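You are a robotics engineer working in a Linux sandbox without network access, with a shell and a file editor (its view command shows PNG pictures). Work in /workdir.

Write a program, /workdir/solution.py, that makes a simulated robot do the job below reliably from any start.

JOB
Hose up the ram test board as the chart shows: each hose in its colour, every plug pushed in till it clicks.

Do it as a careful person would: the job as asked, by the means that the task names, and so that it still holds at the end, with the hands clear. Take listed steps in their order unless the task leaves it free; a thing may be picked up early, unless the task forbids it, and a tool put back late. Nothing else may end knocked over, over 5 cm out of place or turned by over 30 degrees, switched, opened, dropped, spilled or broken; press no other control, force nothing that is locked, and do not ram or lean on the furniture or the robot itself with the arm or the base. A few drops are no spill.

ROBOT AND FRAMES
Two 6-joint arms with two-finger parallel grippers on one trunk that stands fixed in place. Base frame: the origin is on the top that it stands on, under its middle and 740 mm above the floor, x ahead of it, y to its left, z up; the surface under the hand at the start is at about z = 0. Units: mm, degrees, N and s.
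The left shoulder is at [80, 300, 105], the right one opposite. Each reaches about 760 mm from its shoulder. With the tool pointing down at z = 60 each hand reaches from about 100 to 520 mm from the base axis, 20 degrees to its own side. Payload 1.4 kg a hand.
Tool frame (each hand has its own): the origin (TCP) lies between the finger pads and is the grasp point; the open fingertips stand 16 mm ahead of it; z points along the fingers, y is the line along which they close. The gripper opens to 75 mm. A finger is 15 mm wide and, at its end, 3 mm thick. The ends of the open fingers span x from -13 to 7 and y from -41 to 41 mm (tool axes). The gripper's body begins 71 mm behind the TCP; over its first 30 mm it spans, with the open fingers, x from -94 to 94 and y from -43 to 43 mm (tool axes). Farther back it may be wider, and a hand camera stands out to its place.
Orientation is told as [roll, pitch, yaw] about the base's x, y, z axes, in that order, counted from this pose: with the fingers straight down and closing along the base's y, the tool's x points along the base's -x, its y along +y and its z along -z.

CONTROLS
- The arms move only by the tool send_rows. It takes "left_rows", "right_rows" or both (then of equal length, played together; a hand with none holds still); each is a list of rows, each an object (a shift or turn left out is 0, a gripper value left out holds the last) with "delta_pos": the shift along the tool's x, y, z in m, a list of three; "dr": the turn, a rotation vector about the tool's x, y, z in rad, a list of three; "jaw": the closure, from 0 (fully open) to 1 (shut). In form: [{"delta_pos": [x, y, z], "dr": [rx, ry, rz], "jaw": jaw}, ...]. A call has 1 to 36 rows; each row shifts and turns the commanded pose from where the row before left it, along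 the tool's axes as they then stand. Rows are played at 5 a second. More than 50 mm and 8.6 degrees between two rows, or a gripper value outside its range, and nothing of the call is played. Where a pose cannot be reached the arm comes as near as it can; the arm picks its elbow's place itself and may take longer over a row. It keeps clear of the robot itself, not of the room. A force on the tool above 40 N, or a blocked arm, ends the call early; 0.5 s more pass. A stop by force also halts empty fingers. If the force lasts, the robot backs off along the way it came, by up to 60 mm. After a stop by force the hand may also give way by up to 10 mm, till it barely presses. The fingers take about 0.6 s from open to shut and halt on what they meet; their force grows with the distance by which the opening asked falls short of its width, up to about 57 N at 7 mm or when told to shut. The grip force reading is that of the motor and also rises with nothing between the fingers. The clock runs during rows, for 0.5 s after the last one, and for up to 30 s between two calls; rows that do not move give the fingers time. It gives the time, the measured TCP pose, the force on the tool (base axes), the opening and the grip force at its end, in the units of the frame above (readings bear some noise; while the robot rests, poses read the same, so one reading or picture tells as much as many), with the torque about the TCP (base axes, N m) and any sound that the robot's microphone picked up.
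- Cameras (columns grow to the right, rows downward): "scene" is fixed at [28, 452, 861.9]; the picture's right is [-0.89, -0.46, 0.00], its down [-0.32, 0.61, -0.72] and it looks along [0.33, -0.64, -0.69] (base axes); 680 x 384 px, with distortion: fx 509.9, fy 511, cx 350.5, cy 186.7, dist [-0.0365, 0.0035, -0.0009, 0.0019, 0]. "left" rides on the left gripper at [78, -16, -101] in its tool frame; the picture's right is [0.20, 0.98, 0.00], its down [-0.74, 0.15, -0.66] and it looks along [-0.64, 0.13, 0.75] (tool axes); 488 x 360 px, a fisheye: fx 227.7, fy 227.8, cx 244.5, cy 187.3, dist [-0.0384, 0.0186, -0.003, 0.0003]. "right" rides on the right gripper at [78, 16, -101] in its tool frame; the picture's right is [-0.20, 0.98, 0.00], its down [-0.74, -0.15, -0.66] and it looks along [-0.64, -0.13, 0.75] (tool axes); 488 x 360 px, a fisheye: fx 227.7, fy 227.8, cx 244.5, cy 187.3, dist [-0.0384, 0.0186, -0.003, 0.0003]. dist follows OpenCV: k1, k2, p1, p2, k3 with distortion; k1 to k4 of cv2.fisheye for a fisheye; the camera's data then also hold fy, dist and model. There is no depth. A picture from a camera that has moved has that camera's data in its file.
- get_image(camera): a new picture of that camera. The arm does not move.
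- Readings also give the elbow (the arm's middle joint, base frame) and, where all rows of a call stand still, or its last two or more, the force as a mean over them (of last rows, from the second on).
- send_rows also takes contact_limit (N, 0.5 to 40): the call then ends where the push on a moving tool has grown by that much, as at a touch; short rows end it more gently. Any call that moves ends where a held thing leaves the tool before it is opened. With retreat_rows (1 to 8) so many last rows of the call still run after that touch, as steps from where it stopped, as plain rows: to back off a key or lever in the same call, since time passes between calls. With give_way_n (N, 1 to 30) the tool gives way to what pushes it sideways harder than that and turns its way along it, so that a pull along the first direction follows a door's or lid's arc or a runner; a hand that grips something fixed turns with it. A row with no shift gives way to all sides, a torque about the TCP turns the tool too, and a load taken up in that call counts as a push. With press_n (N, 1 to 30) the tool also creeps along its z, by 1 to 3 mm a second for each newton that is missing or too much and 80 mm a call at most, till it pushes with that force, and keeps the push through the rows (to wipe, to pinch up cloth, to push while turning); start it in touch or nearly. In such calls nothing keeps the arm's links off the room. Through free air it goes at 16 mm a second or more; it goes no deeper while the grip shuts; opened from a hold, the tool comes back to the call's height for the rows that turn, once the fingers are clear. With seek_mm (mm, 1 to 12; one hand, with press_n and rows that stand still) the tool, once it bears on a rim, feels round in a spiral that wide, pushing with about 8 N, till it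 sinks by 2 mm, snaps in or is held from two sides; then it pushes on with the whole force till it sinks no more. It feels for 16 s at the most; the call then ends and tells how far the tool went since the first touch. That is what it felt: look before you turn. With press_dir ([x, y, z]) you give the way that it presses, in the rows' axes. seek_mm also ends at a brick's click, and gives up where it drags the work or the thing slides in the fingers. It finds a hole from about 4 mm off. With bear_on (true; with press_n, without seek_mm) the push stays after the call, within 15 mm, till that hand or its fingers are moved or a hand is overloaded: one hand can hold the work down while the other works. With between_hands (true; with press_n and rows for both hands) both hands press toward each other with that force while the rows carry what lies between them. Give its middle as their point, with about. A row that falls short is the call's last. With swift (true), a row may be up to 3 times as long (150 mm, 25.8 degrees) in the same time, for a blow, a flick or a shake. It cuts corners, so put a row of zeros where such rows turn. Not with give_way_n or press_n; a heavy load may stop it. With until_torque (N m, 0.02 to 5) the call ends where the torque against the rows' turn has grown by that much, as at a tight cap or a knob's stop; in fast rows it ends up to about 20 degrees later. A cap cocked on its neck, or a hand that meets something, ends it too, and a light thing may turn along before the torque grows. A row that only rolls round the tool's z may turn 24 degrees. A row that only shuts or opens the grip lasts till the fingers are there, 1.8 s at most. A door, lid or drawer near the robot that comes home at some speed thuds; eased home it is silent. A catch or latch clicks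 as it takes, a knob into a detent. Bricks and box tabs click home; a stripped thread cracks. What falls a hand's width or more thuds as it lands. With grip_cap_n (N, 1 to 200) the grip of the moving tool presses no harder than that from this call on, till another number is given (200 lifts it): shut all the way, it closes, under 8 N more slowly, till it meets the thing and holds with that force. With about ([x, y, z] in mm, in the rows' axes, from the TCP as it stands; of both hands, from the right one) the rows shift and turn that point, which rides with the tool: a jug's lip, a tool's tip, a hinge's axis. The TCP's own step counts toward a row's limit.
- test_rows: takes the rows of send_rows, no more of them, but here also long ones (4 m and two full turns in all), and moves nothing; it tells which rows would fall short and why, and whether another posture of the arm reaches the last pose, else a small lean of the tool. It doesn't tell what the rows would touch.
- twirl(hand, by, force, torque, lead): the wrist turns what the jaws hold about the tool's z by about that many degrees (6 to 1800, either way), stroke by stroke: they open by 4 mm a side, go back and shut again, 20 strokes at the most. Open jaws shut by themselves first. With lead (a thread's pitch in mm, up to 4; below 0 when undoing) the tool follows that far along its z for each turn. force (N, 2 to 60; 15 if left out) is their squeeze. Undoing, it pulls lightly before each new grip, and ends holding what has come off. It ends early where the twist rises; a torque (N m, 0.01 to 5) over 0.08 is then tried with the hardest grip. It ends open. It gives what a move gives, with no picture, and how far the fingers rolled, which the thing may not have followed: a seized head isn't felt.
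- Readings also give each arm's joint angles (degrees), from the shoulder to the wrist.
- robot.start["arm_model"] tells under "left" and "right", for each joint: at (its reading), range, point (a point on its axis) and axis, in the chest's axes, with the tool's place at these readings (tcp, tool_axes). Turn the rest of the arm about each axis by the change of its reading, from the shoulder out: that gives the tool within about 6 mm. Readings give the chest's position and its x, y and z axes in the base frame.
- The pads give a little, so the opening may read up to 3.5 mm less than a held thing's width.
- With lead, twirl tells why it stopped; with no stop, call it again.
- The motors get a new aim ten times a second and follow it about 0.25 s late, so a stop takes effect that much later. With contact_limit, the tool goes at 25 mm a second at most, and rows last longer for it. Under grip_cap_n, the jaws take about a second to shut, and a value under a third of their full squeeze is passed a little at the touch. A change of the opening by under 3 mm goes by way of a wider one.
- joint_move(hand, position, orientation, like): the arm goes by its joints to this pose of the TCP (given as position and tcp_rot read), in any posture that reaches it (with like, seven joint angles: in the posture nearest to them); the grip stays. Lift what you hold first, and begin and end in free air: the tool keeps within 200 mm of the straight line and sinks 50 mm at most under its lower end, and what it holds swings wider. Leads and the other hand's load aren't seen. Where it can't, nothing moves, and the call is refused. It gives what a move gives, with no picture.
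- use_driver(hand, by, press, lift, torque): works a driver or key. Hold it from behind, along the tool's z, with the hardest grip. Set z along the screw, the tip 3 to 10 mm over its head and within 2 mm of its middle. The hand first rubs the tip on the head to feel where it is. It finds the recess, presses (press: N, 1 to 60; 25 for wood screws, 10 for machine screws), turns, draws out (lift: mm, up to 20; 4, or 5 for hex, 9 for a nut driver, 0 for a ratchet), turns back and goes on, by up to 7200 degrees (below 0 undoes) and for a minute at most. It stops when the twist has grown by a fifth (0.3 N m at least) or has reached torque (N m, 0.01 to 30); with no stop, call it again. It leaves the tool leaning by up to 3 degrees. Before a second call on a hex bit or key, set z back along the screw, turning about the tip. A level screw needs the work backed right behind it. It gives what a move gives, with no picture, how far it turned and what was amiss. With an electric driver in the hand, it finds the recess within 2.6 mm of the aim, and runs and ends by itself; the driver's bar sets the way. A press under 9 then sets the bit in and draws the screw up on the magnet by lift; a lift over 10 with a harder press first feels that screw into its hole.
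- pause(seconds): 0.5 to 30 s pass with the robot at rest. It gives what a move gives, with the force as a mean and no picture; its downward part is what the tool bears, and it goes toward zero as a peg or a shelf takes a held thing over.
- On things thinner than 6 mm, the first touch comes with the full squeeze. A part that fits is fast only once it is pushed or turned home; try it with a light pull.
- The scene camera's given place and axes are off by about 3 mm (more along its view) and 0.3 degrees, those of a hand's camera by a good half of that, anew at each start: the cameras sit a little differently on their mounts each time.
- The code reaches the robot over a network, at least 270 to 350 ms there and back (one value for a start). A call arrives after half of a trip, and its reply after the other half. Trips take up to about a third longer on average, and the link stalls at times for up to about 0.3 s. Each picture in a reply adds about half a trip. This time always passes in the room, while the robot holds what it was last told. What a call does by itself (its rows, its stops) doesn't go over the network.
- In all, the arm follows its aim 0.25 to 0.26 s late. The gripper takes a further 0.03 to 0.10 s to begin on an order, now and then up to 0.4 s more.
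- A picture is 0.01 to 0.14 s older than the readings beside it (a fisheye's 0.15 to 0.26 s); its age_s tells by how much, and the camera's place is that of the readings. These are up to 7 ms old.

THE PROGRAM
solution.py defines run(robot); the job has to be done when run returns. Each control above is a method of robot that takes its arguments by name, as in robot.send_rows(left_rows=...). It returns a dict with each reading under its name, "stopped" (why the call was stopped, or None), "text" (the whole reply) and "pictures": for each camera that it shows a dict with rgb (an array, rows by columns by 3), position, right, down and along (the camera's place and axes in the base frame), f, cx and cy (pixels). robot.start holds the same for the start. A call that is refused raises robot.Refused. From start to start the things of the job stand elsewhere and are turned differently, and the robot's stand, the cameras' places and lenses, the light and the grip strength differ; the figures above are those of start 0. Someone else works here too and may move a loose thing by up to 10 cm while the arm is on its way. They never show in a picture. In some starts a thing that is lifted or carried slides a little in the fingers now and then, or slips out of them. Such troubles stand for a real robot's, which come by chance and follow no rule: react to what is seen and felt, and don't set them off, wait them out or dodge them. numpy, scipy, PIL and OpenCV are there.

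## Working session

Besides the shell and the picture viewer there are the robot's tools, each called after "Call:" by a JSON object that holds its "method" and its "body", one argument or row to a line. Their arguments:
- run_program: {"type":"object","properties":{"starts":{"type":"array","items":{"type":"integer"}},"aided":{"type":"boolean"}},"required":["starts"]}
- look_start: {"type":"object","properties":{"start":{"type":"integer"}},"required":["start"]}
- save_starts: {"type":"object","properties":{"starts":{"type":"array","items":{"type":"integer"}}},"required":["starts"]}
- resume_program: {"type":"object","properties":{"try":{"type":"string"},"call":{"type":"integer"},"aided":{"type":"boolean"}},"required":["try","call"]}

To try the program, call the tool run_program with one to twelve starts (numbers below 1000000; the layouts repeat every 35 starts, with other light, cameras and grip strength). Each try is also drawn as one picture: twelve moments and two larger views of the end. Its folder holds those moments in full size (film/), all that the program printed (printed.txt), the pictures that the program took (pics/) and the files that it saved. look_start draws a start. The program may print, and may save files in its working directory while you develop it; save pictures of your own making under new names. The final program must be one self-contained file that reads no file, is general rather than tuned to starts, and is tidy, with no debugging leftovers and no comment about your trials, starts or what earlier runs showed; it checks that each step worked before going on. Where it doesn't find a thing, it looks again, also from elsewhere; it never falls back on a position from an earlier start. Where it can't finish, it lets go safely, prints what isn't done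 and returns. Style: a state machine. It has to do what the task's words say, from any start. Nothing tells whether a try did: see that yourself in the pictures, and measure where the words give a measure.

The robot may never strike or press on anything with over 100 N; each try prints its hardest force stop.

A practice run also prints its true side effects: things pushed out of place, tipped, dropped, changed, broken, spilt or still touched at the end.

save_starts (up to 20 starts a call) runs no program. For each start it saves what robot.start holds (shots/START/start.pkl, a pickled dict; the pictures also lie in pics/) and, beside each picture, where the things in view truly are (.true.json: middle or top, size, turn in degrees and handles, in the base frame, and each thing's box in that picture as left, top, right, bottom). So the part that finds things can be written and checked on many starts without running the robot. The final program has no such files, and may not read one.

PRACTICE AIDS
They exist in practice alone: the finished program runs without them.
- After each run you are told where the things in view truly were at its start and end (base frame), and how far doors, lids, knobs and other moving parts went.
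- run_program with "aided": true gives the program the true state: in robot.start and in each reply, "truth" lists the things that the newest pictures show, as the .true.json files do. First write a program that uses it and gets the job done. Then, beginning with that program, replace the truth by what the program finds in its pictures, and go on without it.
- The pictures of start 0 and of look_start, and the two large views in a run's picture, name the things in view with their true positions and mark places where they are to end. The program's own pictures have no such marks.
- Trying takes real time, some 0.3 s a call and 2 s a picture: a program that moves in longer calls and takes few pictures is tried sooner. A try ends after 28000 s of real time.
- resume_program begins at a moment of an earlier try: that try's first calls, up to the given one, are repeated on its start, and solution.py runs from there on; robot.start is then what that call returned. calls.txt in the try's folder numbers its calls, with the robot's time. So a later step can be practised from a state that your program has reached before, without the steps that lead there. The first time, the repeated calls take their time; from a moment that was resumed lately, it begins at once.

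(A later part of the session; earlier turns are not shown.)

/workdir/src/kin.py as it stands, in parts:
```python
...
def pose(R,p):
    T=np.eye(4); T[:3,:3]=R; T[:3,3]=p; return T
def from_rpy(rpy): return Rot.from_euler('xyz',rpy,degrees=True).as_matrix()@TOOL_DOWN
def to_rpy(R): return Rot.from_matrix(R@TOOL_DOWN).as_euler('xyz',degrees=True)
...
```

Call:
{"method": "run_program", "body": {
  "starts": [3]
}}

```text
start 3: the program ran to its end; ended at 18 s after 21 calls; force stops 0; side effects: none; picture: runs/004_start3/film.png
truly, at the start (base frame, mm): black air hose middle [456.0, 281.0, 5.0]; black hose plug middle [292.0, 260.0, 7.0], turned -84.0 degrees; black hose plug middle [621.0, 296.0, 7.0], turned -84.0 degrees; blue air hose middle [310.0, 309.0, 5.0]; blue hose plug middle [158.0, 244.0, 8.0], turned -67.0 degrees; blue hose plug middle [463.0, 373.0, 8.0], turned -67.0 degrees; orange air hose middle [374.0, -207.0, 6.0]; orange hose plug middle [209.0, -192.0, 7.0], turned -95.0 degrees; orange hose plug middle [537.0, -234.0, 8.0], turned -103.0 degrees; blue air hose middle [250.0, -229.0, 4.0]; blue hose plug middle [94.0, -173.0, 8.0], turned -111.0 degrees; blue hose plug middle [409.0, -276.0, 8.0], turned -103.0 degrees; orange air hose middle [489.0, -218.0, 5.0]; orange hose plug middle [324.0, -235.0, 8.0], turned 95.0 degrees; orange hose plug middle [654.0, -201.0, 8.0], turned 97.0 degrees; hose chart middle [629.0, 35.0, 133.0], turned -90.0 degrees
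truly, at the end (base frame, mm): black air hose middle [456.0, 281.0, 5.0]; black hose plug middle [292.0, 260.0, 7.0], turned -84.0 degrees; black hose plug middle [621.0, 296.0, 7.0], turned -84.0 degrees; blue air hose middle [310.0, 309.0, 5.0]; blue hose plug middle [158.0, 244.0, 8.0], turned -67.0 degrees; orange air hose middle [374.0, -207.0, 6.0]; orange hose plug middle [209.0, -192.0, 7.0], turned -95.0 degrees; orange hose plug middle [537.0, -234.0, 8.0], turned -103.0 degrees; blue air hose middle [250.0, -229.0, 4.0]; blue hose plug middle [94.0, -173.0, 8.0], turned -111.0 degrees; blue hose plug middle [409.0, -276.0, 8.0], turned -103.0 degrees; orange air hose middle [489.0, -218.0, 5.0]; orange hose plug middle [324.0, -235.0, 8.0], turned 95.0 degrees; orange hose plug middle [654.0, -201.0, 8.0], turned 97.0 degrees; hose chart middle [629.0, 35.0, 133.0], turned -90.0 degrees
1.5 1.4 right [380, -20, 150] [0, -25, 30] -> [379.5, -18.6, 144.9] [0.0, -24.0, 30.2] [2.2, 2.2, -0.1] [42.1, 22.1, 0.0, 74.2, 60.1, 94.8, 10.9] None
5.0 3.0 right [400, 0, 90] [0, -20, 30] -> [396.5, -1.3, 90.3] [-0.5, -19.7, 30.5] [-3.0, -2.1, -1.7] [42.1, 31.9, 0.0, 71.3, 57.6, 94.4, 11.0] None
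8.6 4.9 right [420, 0, 110] [0, -50, 30] -> [422.0, 0.8, 107.7] [0.2, -49.6, 29.5] [3.6, 2.7, 0.1] [42.3, 12.0, 0.0, 106.8, 12.2, 99.5, 8.4] None
12.2 6.9 left [290, 260, 40] [0, 0, 0] -> [291.2, 259.9, 39.7] [-0.4, 0.5, -0.3] [2.5, 0.3, 0.3] [8.0, 5.1, 0.0, 119.2, 56.1, 89.5, 7.8] None
15.5 8.6 left [310, 260, 40] [0, -25, 0] -> [311.2, 259.6, 40.9] [0.0, -24.6, -0.2] [1.2, 0.0, 0.6] [10.3, -13.8, 0.0, 136.9, 32.7, 94.2, 9.2] None
19.0 10.6 left [460, 360, 30] [0, -25, 0] -> [458.8, 360.3, 31.6] [0.4, -25.1, 0.1] [-3.6, -1.3, -0.3] [-9.1, 18.8, 0.0, 105.2, 31.2, 86.7, -8.1] None
22.8 12.4 right [380, -60, 150] [0, -25, 30] -> [378.7, -60.5, 151.0] [0.0, -25.5, 29.9] [-1.4, -0.7, -0.2] [37.6, 14.2, 0.0, 83.7, 56.9, 93.3, 7.0] None
26.1 14.2 left [400, 140, 220] [0, -70, -75] -> [402.1, 141.2, 222.4] [1.5, -70.0, -75.9] [0.5, 0.9, 0.5] [4.3, -4.0, 0.0, 106.3, 34.5, 27.9, -43.8] None
33.3 17.0 right [380, -60, 150] [0, -25, -30] -> [379.7, -61.7, 151.9] [0.2, -24.8, -29.9] [-1.1, -2.1, -1.4] [40.7, 24.2, 0.0, 68.4, 78.4, 113.3, 68.8] None
```

```bash
cd /workdir; ls runs/004_start3/pics | grep png | tr '\n' ' '; cat > mont.py <<'E'
import sys,glob
from PIL import Image, ImageDraw
def mont(files,out,cols=3,scale=1.0,crop=None):
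    ims=[Image.open(f).convert('RGB') for f in files]
    if crop: ims=[i.crop(crop) for i in ims]
    ims=[i.resize((int(i.width*scale),int(i.height*scale)),Image.LANCZOS) for i in ims]
    w=max(i.width for i in ims);h=max(i.height for i in ims)
    W=Image.new('RGB',(w*cols,h*((len(ims)+cols-1)//cols)))
    for k,(i,f) in enumerate(zip(ims,files)):
        ImageDraw.Draw(i).text((3,3),f.split('/')[-1],fill=(255,255,0)); W.paste(i,((k%cols)*w,(k//cols)*h))
    W.save(out)
if __name__=='__main__':
    run=glob.glob(f'runs/{sys.argv[1]}_*')[0]
    fs=sorted(glob.glob(run+'/pics/*.png'))
    sel=[]
    for a in sys.argv[2].split(','):
        lo,hi=(a.split('-')+[a])[:2]
        sel+=[f for f in fs if int(lo)<=int(f.split('/')[-1].split('_')[0])<=int(hi)]
    mont(sel,'view/a.png',int(sys.argv[3]) if len(sys.argv)>3 else 3,float(sys.argv[4]) if len(sys.argv)>4 else 1,tuple(map(int,sys.argv[5].split(','))) if len(sys.argv)>5 else None)
E
python3 mont.py 004 1-6 2 1.8
```

```text
000_left.png 000_right.png 000_scene.png 002_right.png 004_right.png 006_right.png 009_left.png 011_left.png 014_left.png 016_right.png 018_left.png 019_right.png 020_scene.png 022_left.png 023_scene.png 
```

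View /workdir/view/a.png

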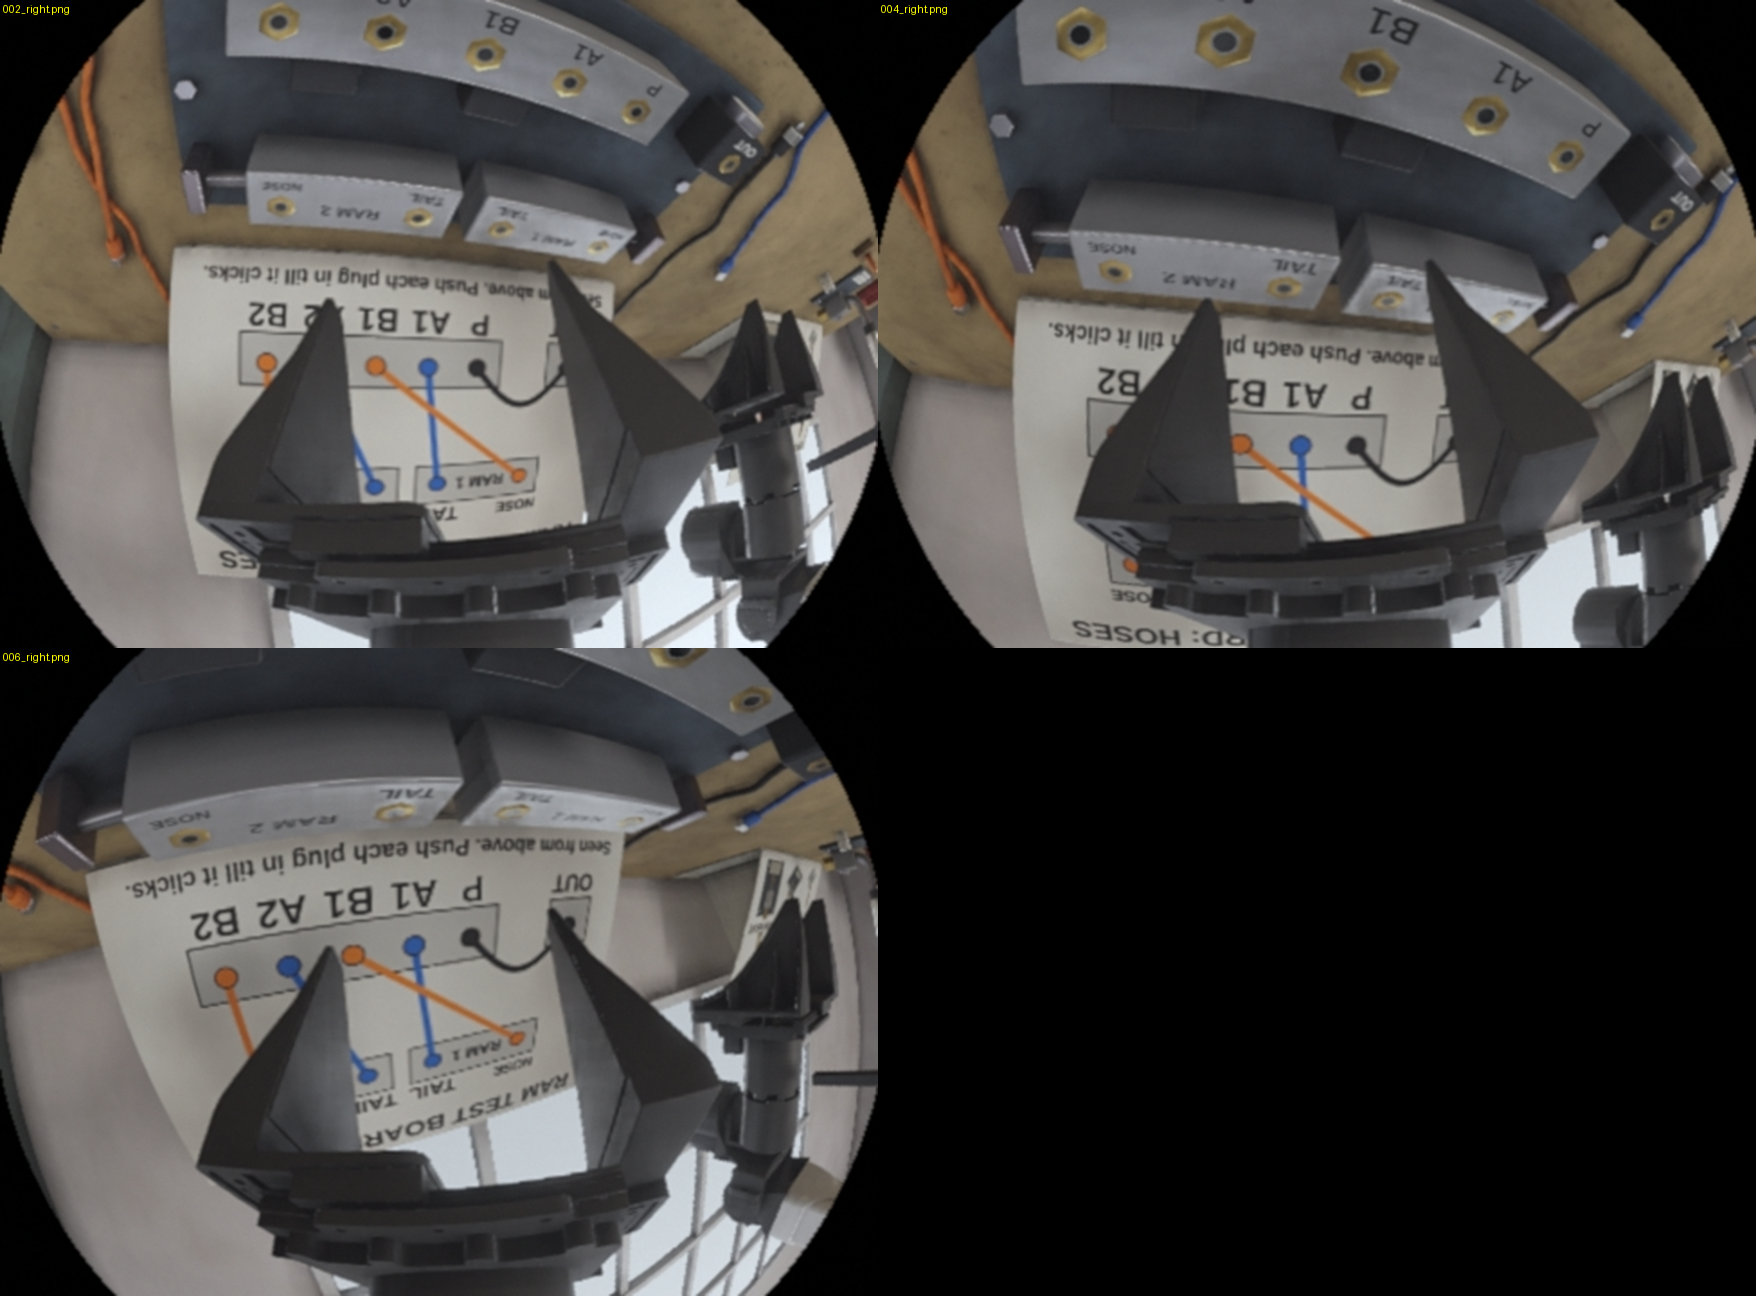

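```bash
cd /workdir; python3 mont.py 004 9-18 2 1.8; cp view/a.png view/b.png; python3 mont.py 004 19-23 2 1.4
```

```text
(no output)
```

View /workdir/view/b.png

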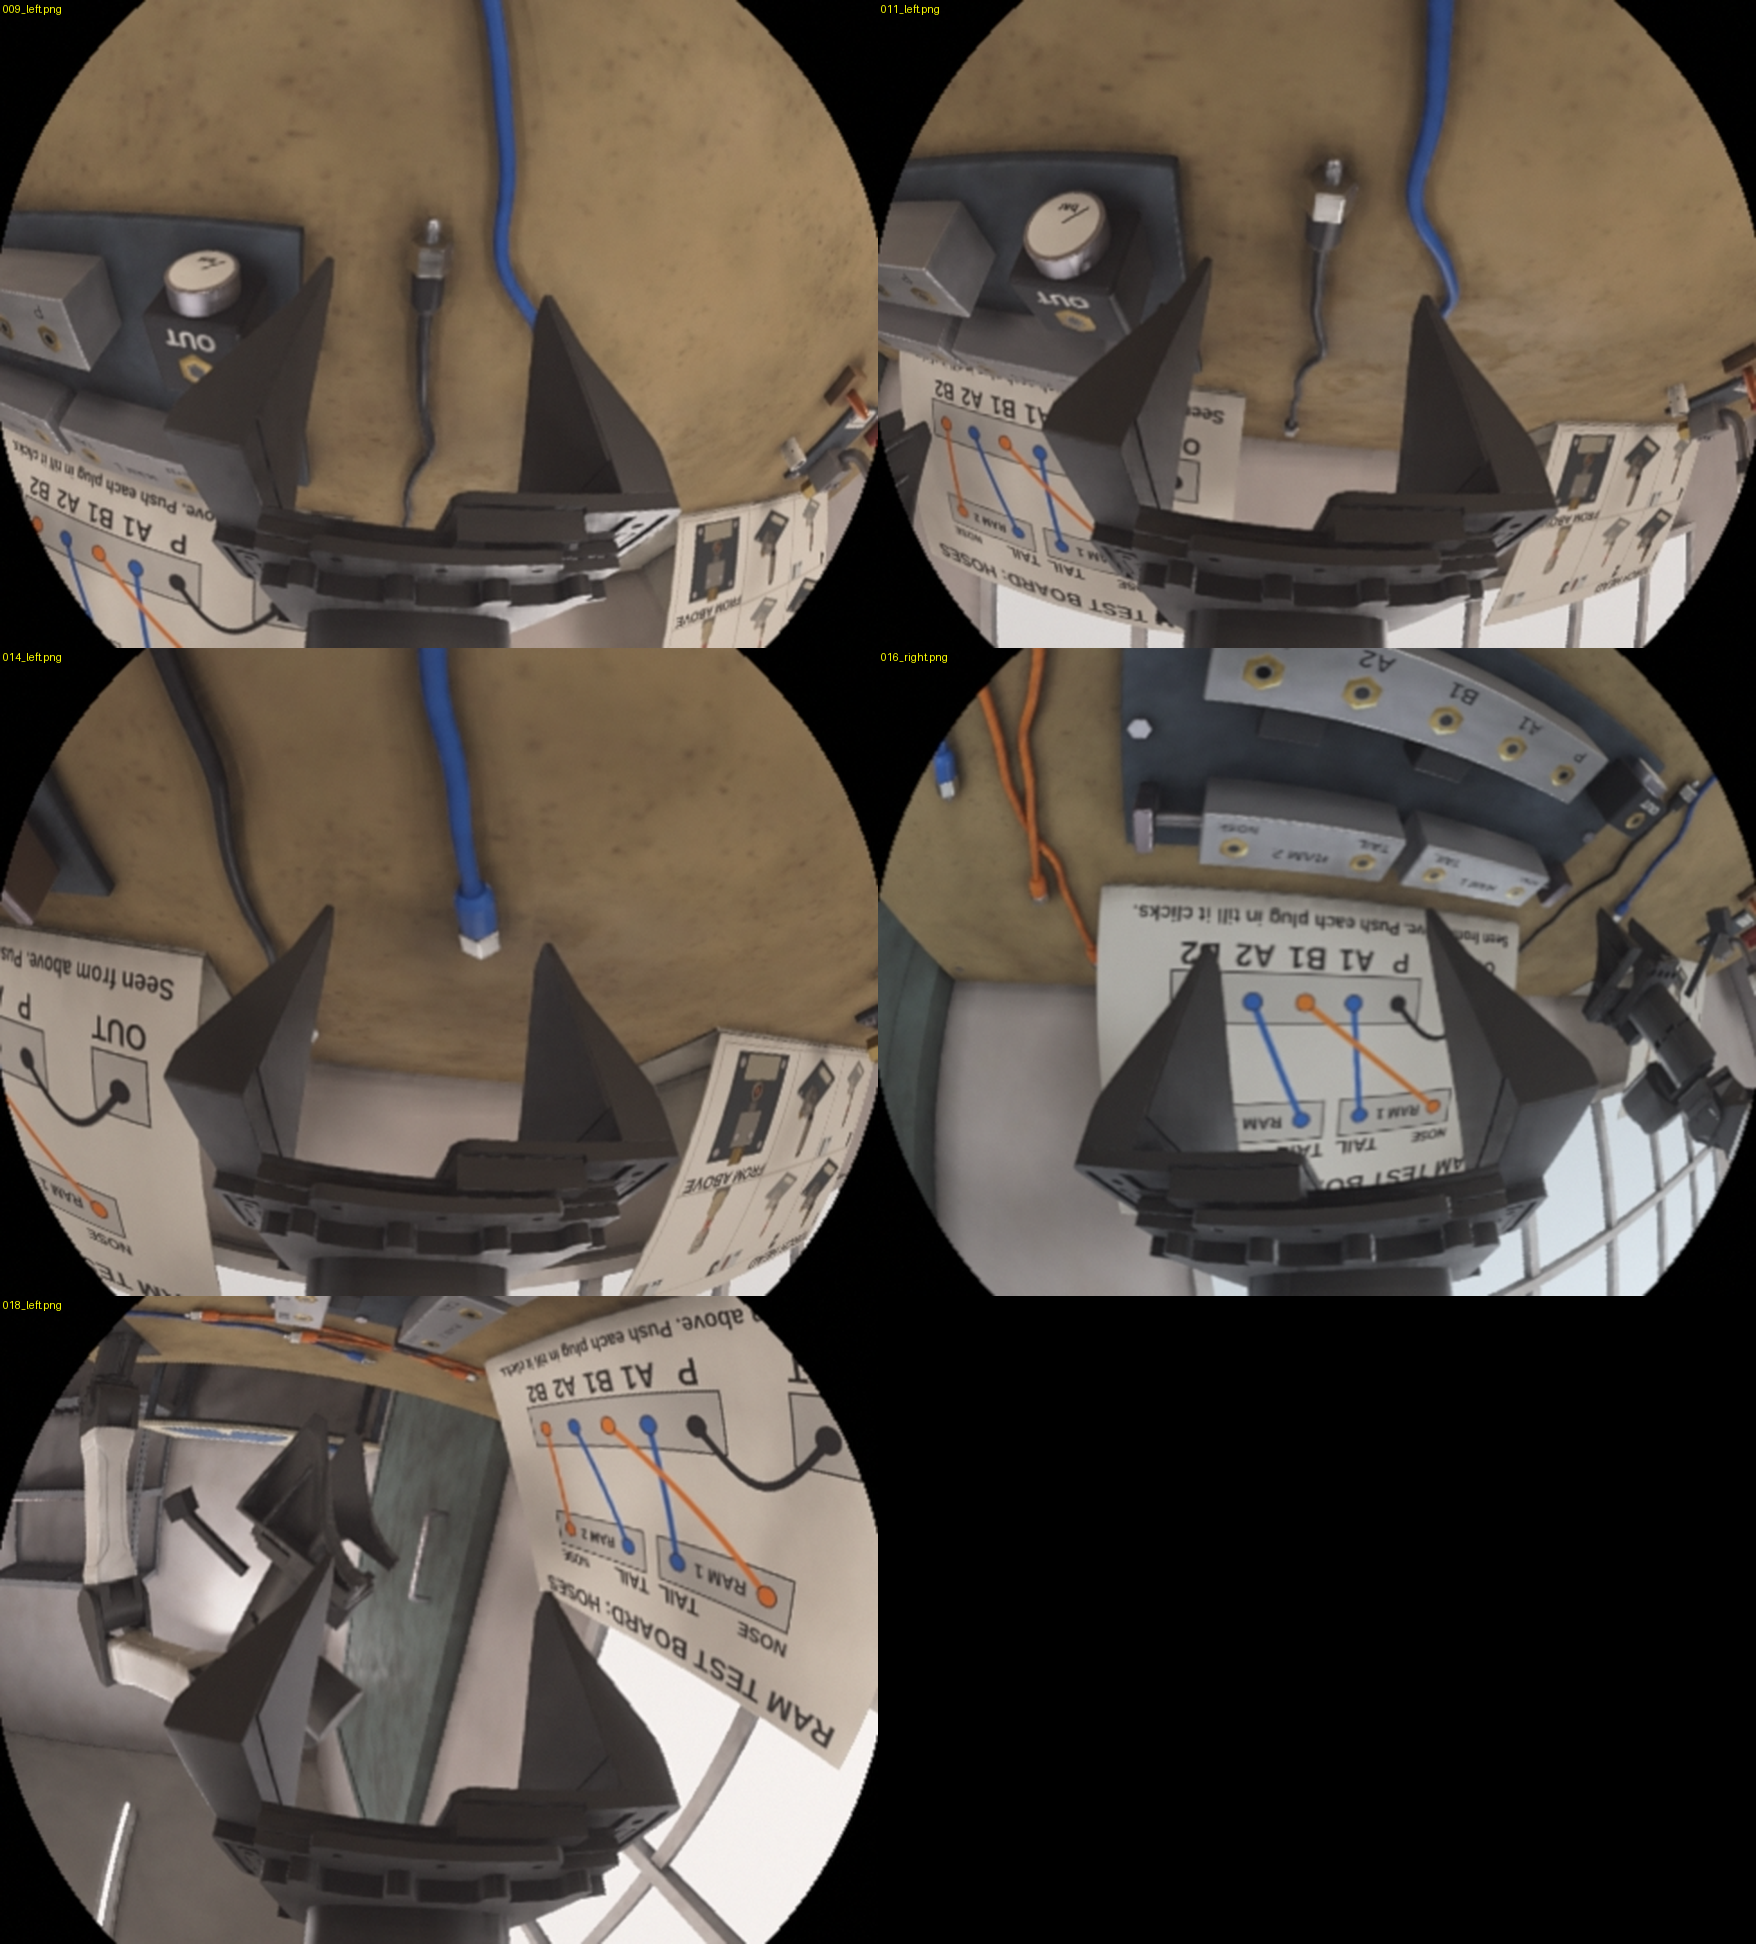

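View /workdir/view/a.png

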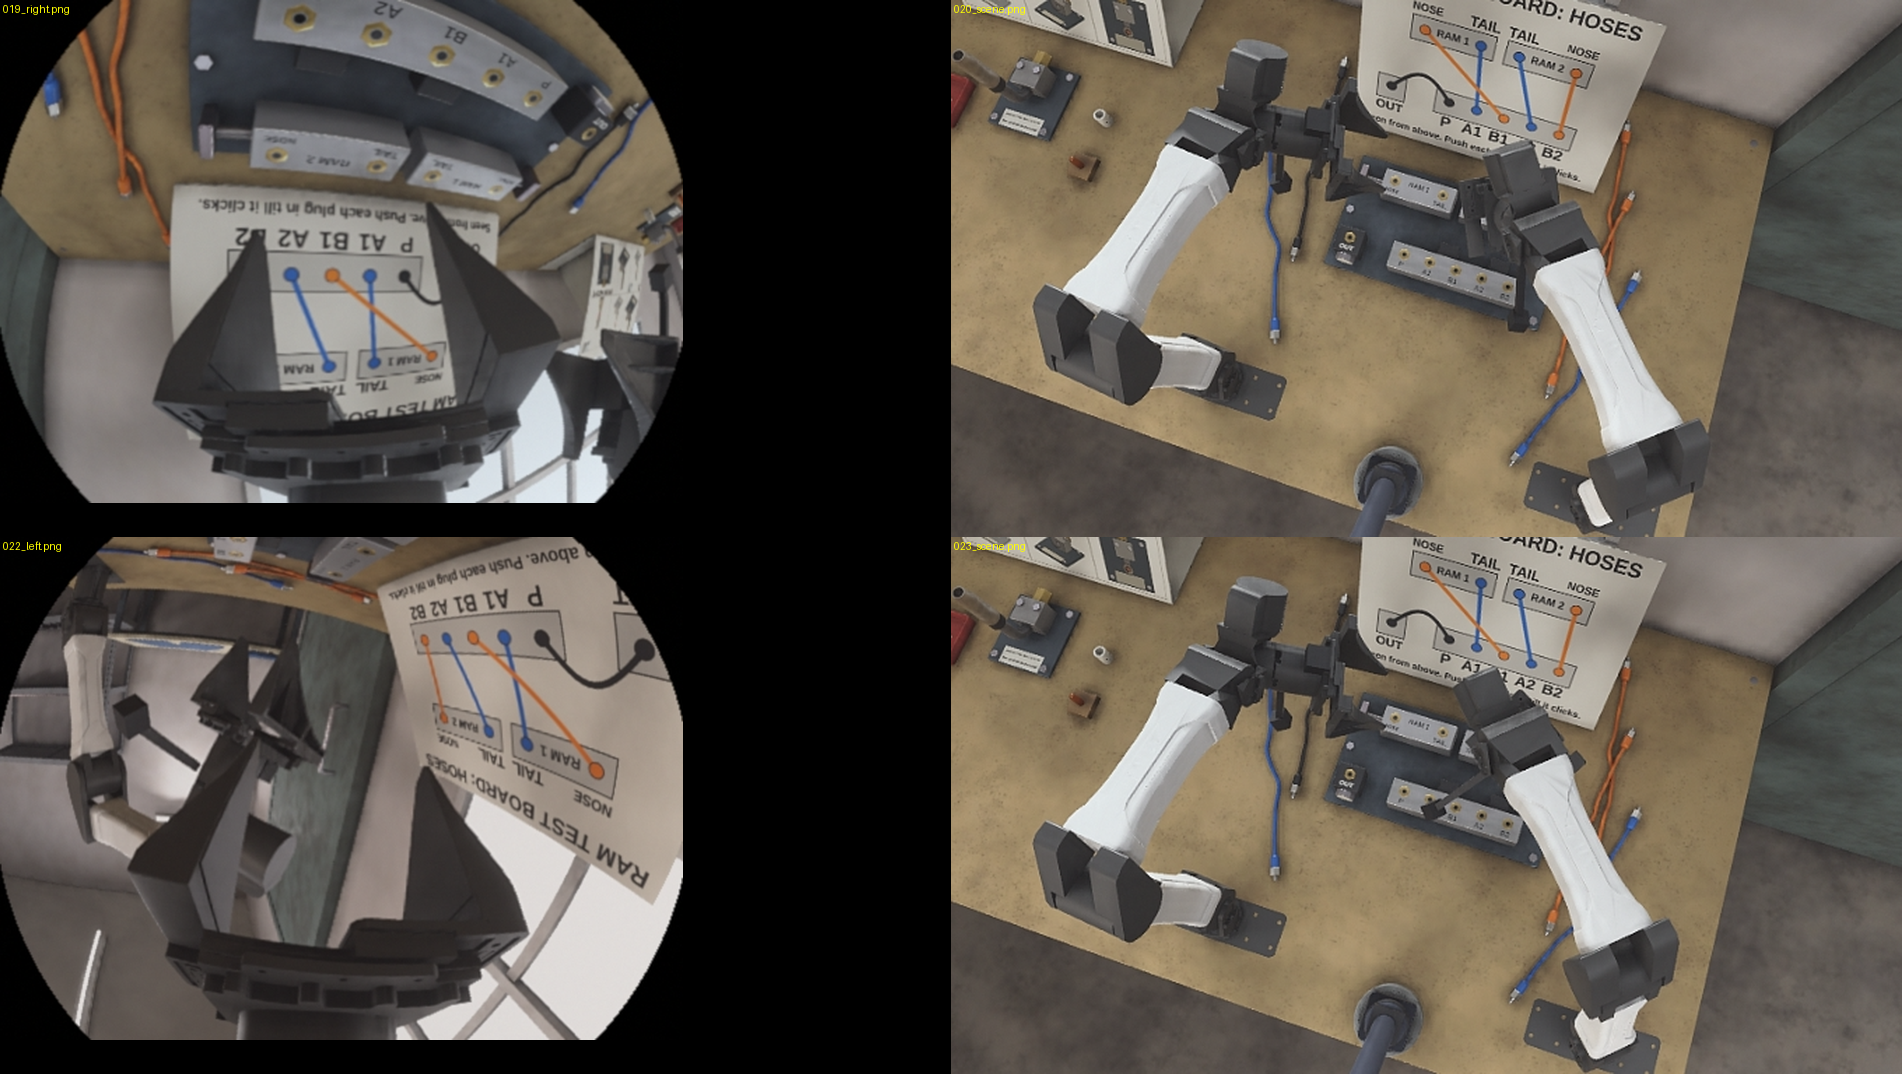

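```bash
cd /workdir; cat > src/cam.py <<'E'
import cv2
class Cam:
    def __init__(s,pic,T=None):
        s.rgb=pic.get('rgb'); s.f=np.array([pic['f'],pic['fy']]); s.c=np.array([pic['cx'],pic['cy']]); s.k=np.array(pic['dist'],float); s.fish=pic['model']=='fisheye'
        R=np.array([pic['right'],pic['down'],pic['along']],float).T; u,_,vt=np.linalg.svd(R)
        s.T=pose(u@vt,pic['position']) if T is None else T
    def proj(s,P,T=None):
        T=s.T if T is None else T
        d=(np.asarray(P,float)-T[:3,3])@T[:3,:3]; x,y,z=d[...,0],d[...,1],d[...,2]; k=s.k
        if s.fish:
            r=np.maximum(np.hypot(x,y),1e-9); th=np.arctan2(r,z); t2=th*th
            g=th*(1+t2*(k[0]+t2*(k[1]+t2*(k[2]+t2*k[3]))))/r; u=x*g; v=y*g
        else:
            z=np.maximum(z,1e-3);a=x/z;b=y/z;r2=a*a+b*b; g=1+r2*(k[0]+r2*(k[1]+r2*k[4]))
            u=a*g+2*k[2]*a*b+k[3]*(r2+2*a*a); v=b*g+k[2]*(r2+2*b*b)+2*k[3]*a*b
        return np.stack([u,v],-1)*s.f+s.c
    def ray(s,uv,T=None):
        T=s.T if T is None else T
        m=(np.asarray(uv,float)-s.c)/s.f; k=s.k
        if s.fish:
            td=np.maximum(np.linalg.norm(m,axis=-1),1e-9); th=td.copy()
            for _ in range(8):
                t2=th*th; th=td/(1+t2*(k[0]+t2*(k[1]+t2*(k[2]+t2*k[3]))))
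            d=np.concatenate([m*(np.sin(th)/td)[...,None],np.cos(th)[...,None]],-1)
        else:
            n=cv2.undistortPoints(m.reshape(-1,1,2),np.eye(3),k).reshape(m.shape)
            d=np.concatenate([n,np.ones(m.shape[:-1]+(1,))],-1); d/=np.linalg.norm(d,axis=-1,keepdims=True)
        return d@T[:3,:3].T
E
cat > dev.py <<'E'
import json,glob,os,pickle
exec(open('/workdir/src/kin.py').read()); exec(open('/workdir/src/cam.py').read())
np.set_printoptions(precision=2,suppress=True,linewidth=200)
def load(path):
    d=json.load(open(path[:-4]+'.json')); d['rgb']=cv2.imread(path)[...,::-1].copy(); return Cam(d)
def pic(run,n):
    return load([f for f in glob.glob(f'/workdir/runs/{run:03d}_*/pics/*.png') if int(os.path.basename(f).split('_')[0])==n][0])
def save(im,name='a',s=1):
    if s!=1: im=cv2.resize(im,None,fx=s,fy=s,interpolation=cv2.INTER_CUBIC)
    cv2.imwrite(f'/workdir/view/{name}.png',im[...,::-1] if im.ndim==3 else im)
E
cat > t1.py <<'E'
from dev import *
out=[]
for n,P in ((9,[292,260,7]),(11,[292,260,7]),(14,[463,373,8])):
    c=pic(4,n); uv=c.proj(P); print(uv, c.proj(np.array(P)+[10,0,0])-uv)
    x0,y0=int(uv[0])-40,int(uv[1])-50
    im=cv2.resize(c.rgb[y0:y0+100,x0:x0+80],None,fx=7,fy=7,interpolation=cv2.INTER_CUBIC)
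    cv2.circle(im,tuple(((uv-[x0,y0]+.5)*7).astype(int)),4,(0,255,0),-1); out.append(im)
save(np.hstack(out))
E
python3 t1.py
```

```text
[244.14 148.88] [-2.79 11.9 ]
[256.11 110.  ] [-3.6  10.83]
[265.42 149.36] [-3.96  7.84]
```

View /workdir/view/a.png

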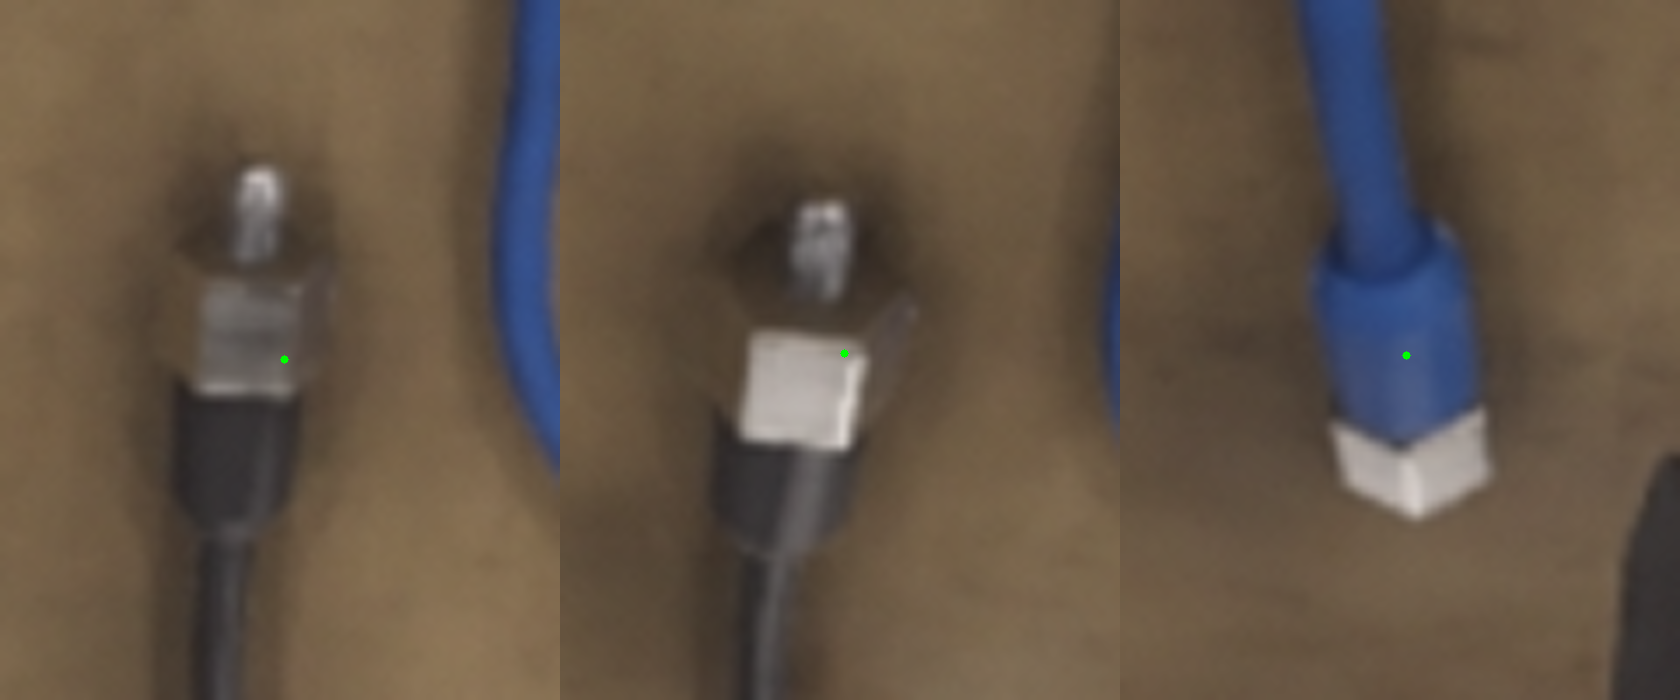

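```bash
cd /workdir; cat > src/p3.py <<'E'
import time
np.set_printoptions(precision=1,suppress=True,linewidth=200)
def run(robot):
    t0=time.time(); S={'r':robot.start}
    def meas(h): return pose(from_rpy(S['r'][h+'_tcp_rot']),S['r'][h+'_position'])
    def rep(tag,h):
        r=S['r']; print(round(time.time()-t0,1),r['t'],tag,h,r[h+'_position'],r[h+'_tcp_rot'],'F',r[h+'_force'],'o',r[h+'_opening'],r[h+'_gripper_force'],r['stopped'],[v for k,v in r.items() if 'sound' in k or 'heard' in k])
    def rows(h,rs,**kw):
        S['r']=getattr(robot,'send_rows')(**{h+'_rows':rs},**kw)
    def line(h,T,n,jaw=None,**kw):
        A=meas(h); rv=Rot.from_matrix(A[:3,:3].T@T[:3,:3]).as_rotvec(); rs=[]; P=A
        for i in range(1,n+1):
            Q=pose(A[:3,:3]@Rot.from_rotvec(rv*i/n).as_matrix(),A[:3,3]+(T[:3,3]-A[:3,3])*i/n)
            D=np.linalg.inv(P)@Q; P=Q
            rs.append({'delta_pos':(D[:3,3]/1000).tolist(),'dr':Rot.from_matrix(D[:3,:3]).as_rotvec().tolist()})
            if jaw is not None: rs[-1]['jaw']=jaw
        rows(h,rs,**kw); rep('line '+str(T[:3,3]),h)
    def jm(h,p,o):
        S['r']=robot.joint_move(hand=h,position=p,orientation=o); rep('jm '+str(p),h)
    def img(*cs):
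        for c in cs: r=robot.get_image(camera=c)
        if 'truth' in r: print([(t['centre'],t['yaw'],t['tilt']) for t in r['truth'] if t['name']=='black hose plug'])
    tr=[t for t in robot.start['truth'] if t['name']=='black hose plug']; tr.sort(key=lambda t:t['centre'][0])
    c=np.array(tr[0]['centre']); yaw=tr[0]['yaw']+90
    h='left'
    jm('right',[330,-20,170],[0,-50,75])
    G=pose(from_rpy([0,28,yaw]),c+[3,0,9])
    pre=G.copy(); pre[:3,3]-=G[:3,2]*40
    jm(h,pre[:3,3].tolist(),to_rpy(pre[:3,:3]).tolist())
    for i in range(6):
        rows(h,[{'delta_pos':[0,0.001,0]}]); rep('step',h)
    for i in range(6):
        rows(h,[{'delta_pos':[0,-0.001,0]}]); rep('step',h)
    img('left')
    line(h,G,5,jaw=0.5); img('left','right')
    rows(h,[{'jaw':1}]*2); rep('close',h); img('left')
    T=G.copy(); T[2,3]+=50; line(h,T,5); img('left','right')
    T=pose(from_rpy([0,-10,yaw]),c+[30,0,150]); line(h,T,10); img('left','right')
    T=pose(from_rpy([0,-60,yaw]),c+[80,0,150]); line(h,T,10); img('left','right','scene')
    T=pose(from_rpy([0,-60,yaw]),c+[80,0,350]); line(h,T,10); img('left','right','scene')
    print(S['r']['text'])
E
cat src/kin.py src/p3.py > solution.py
```

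```text
(no output)
```

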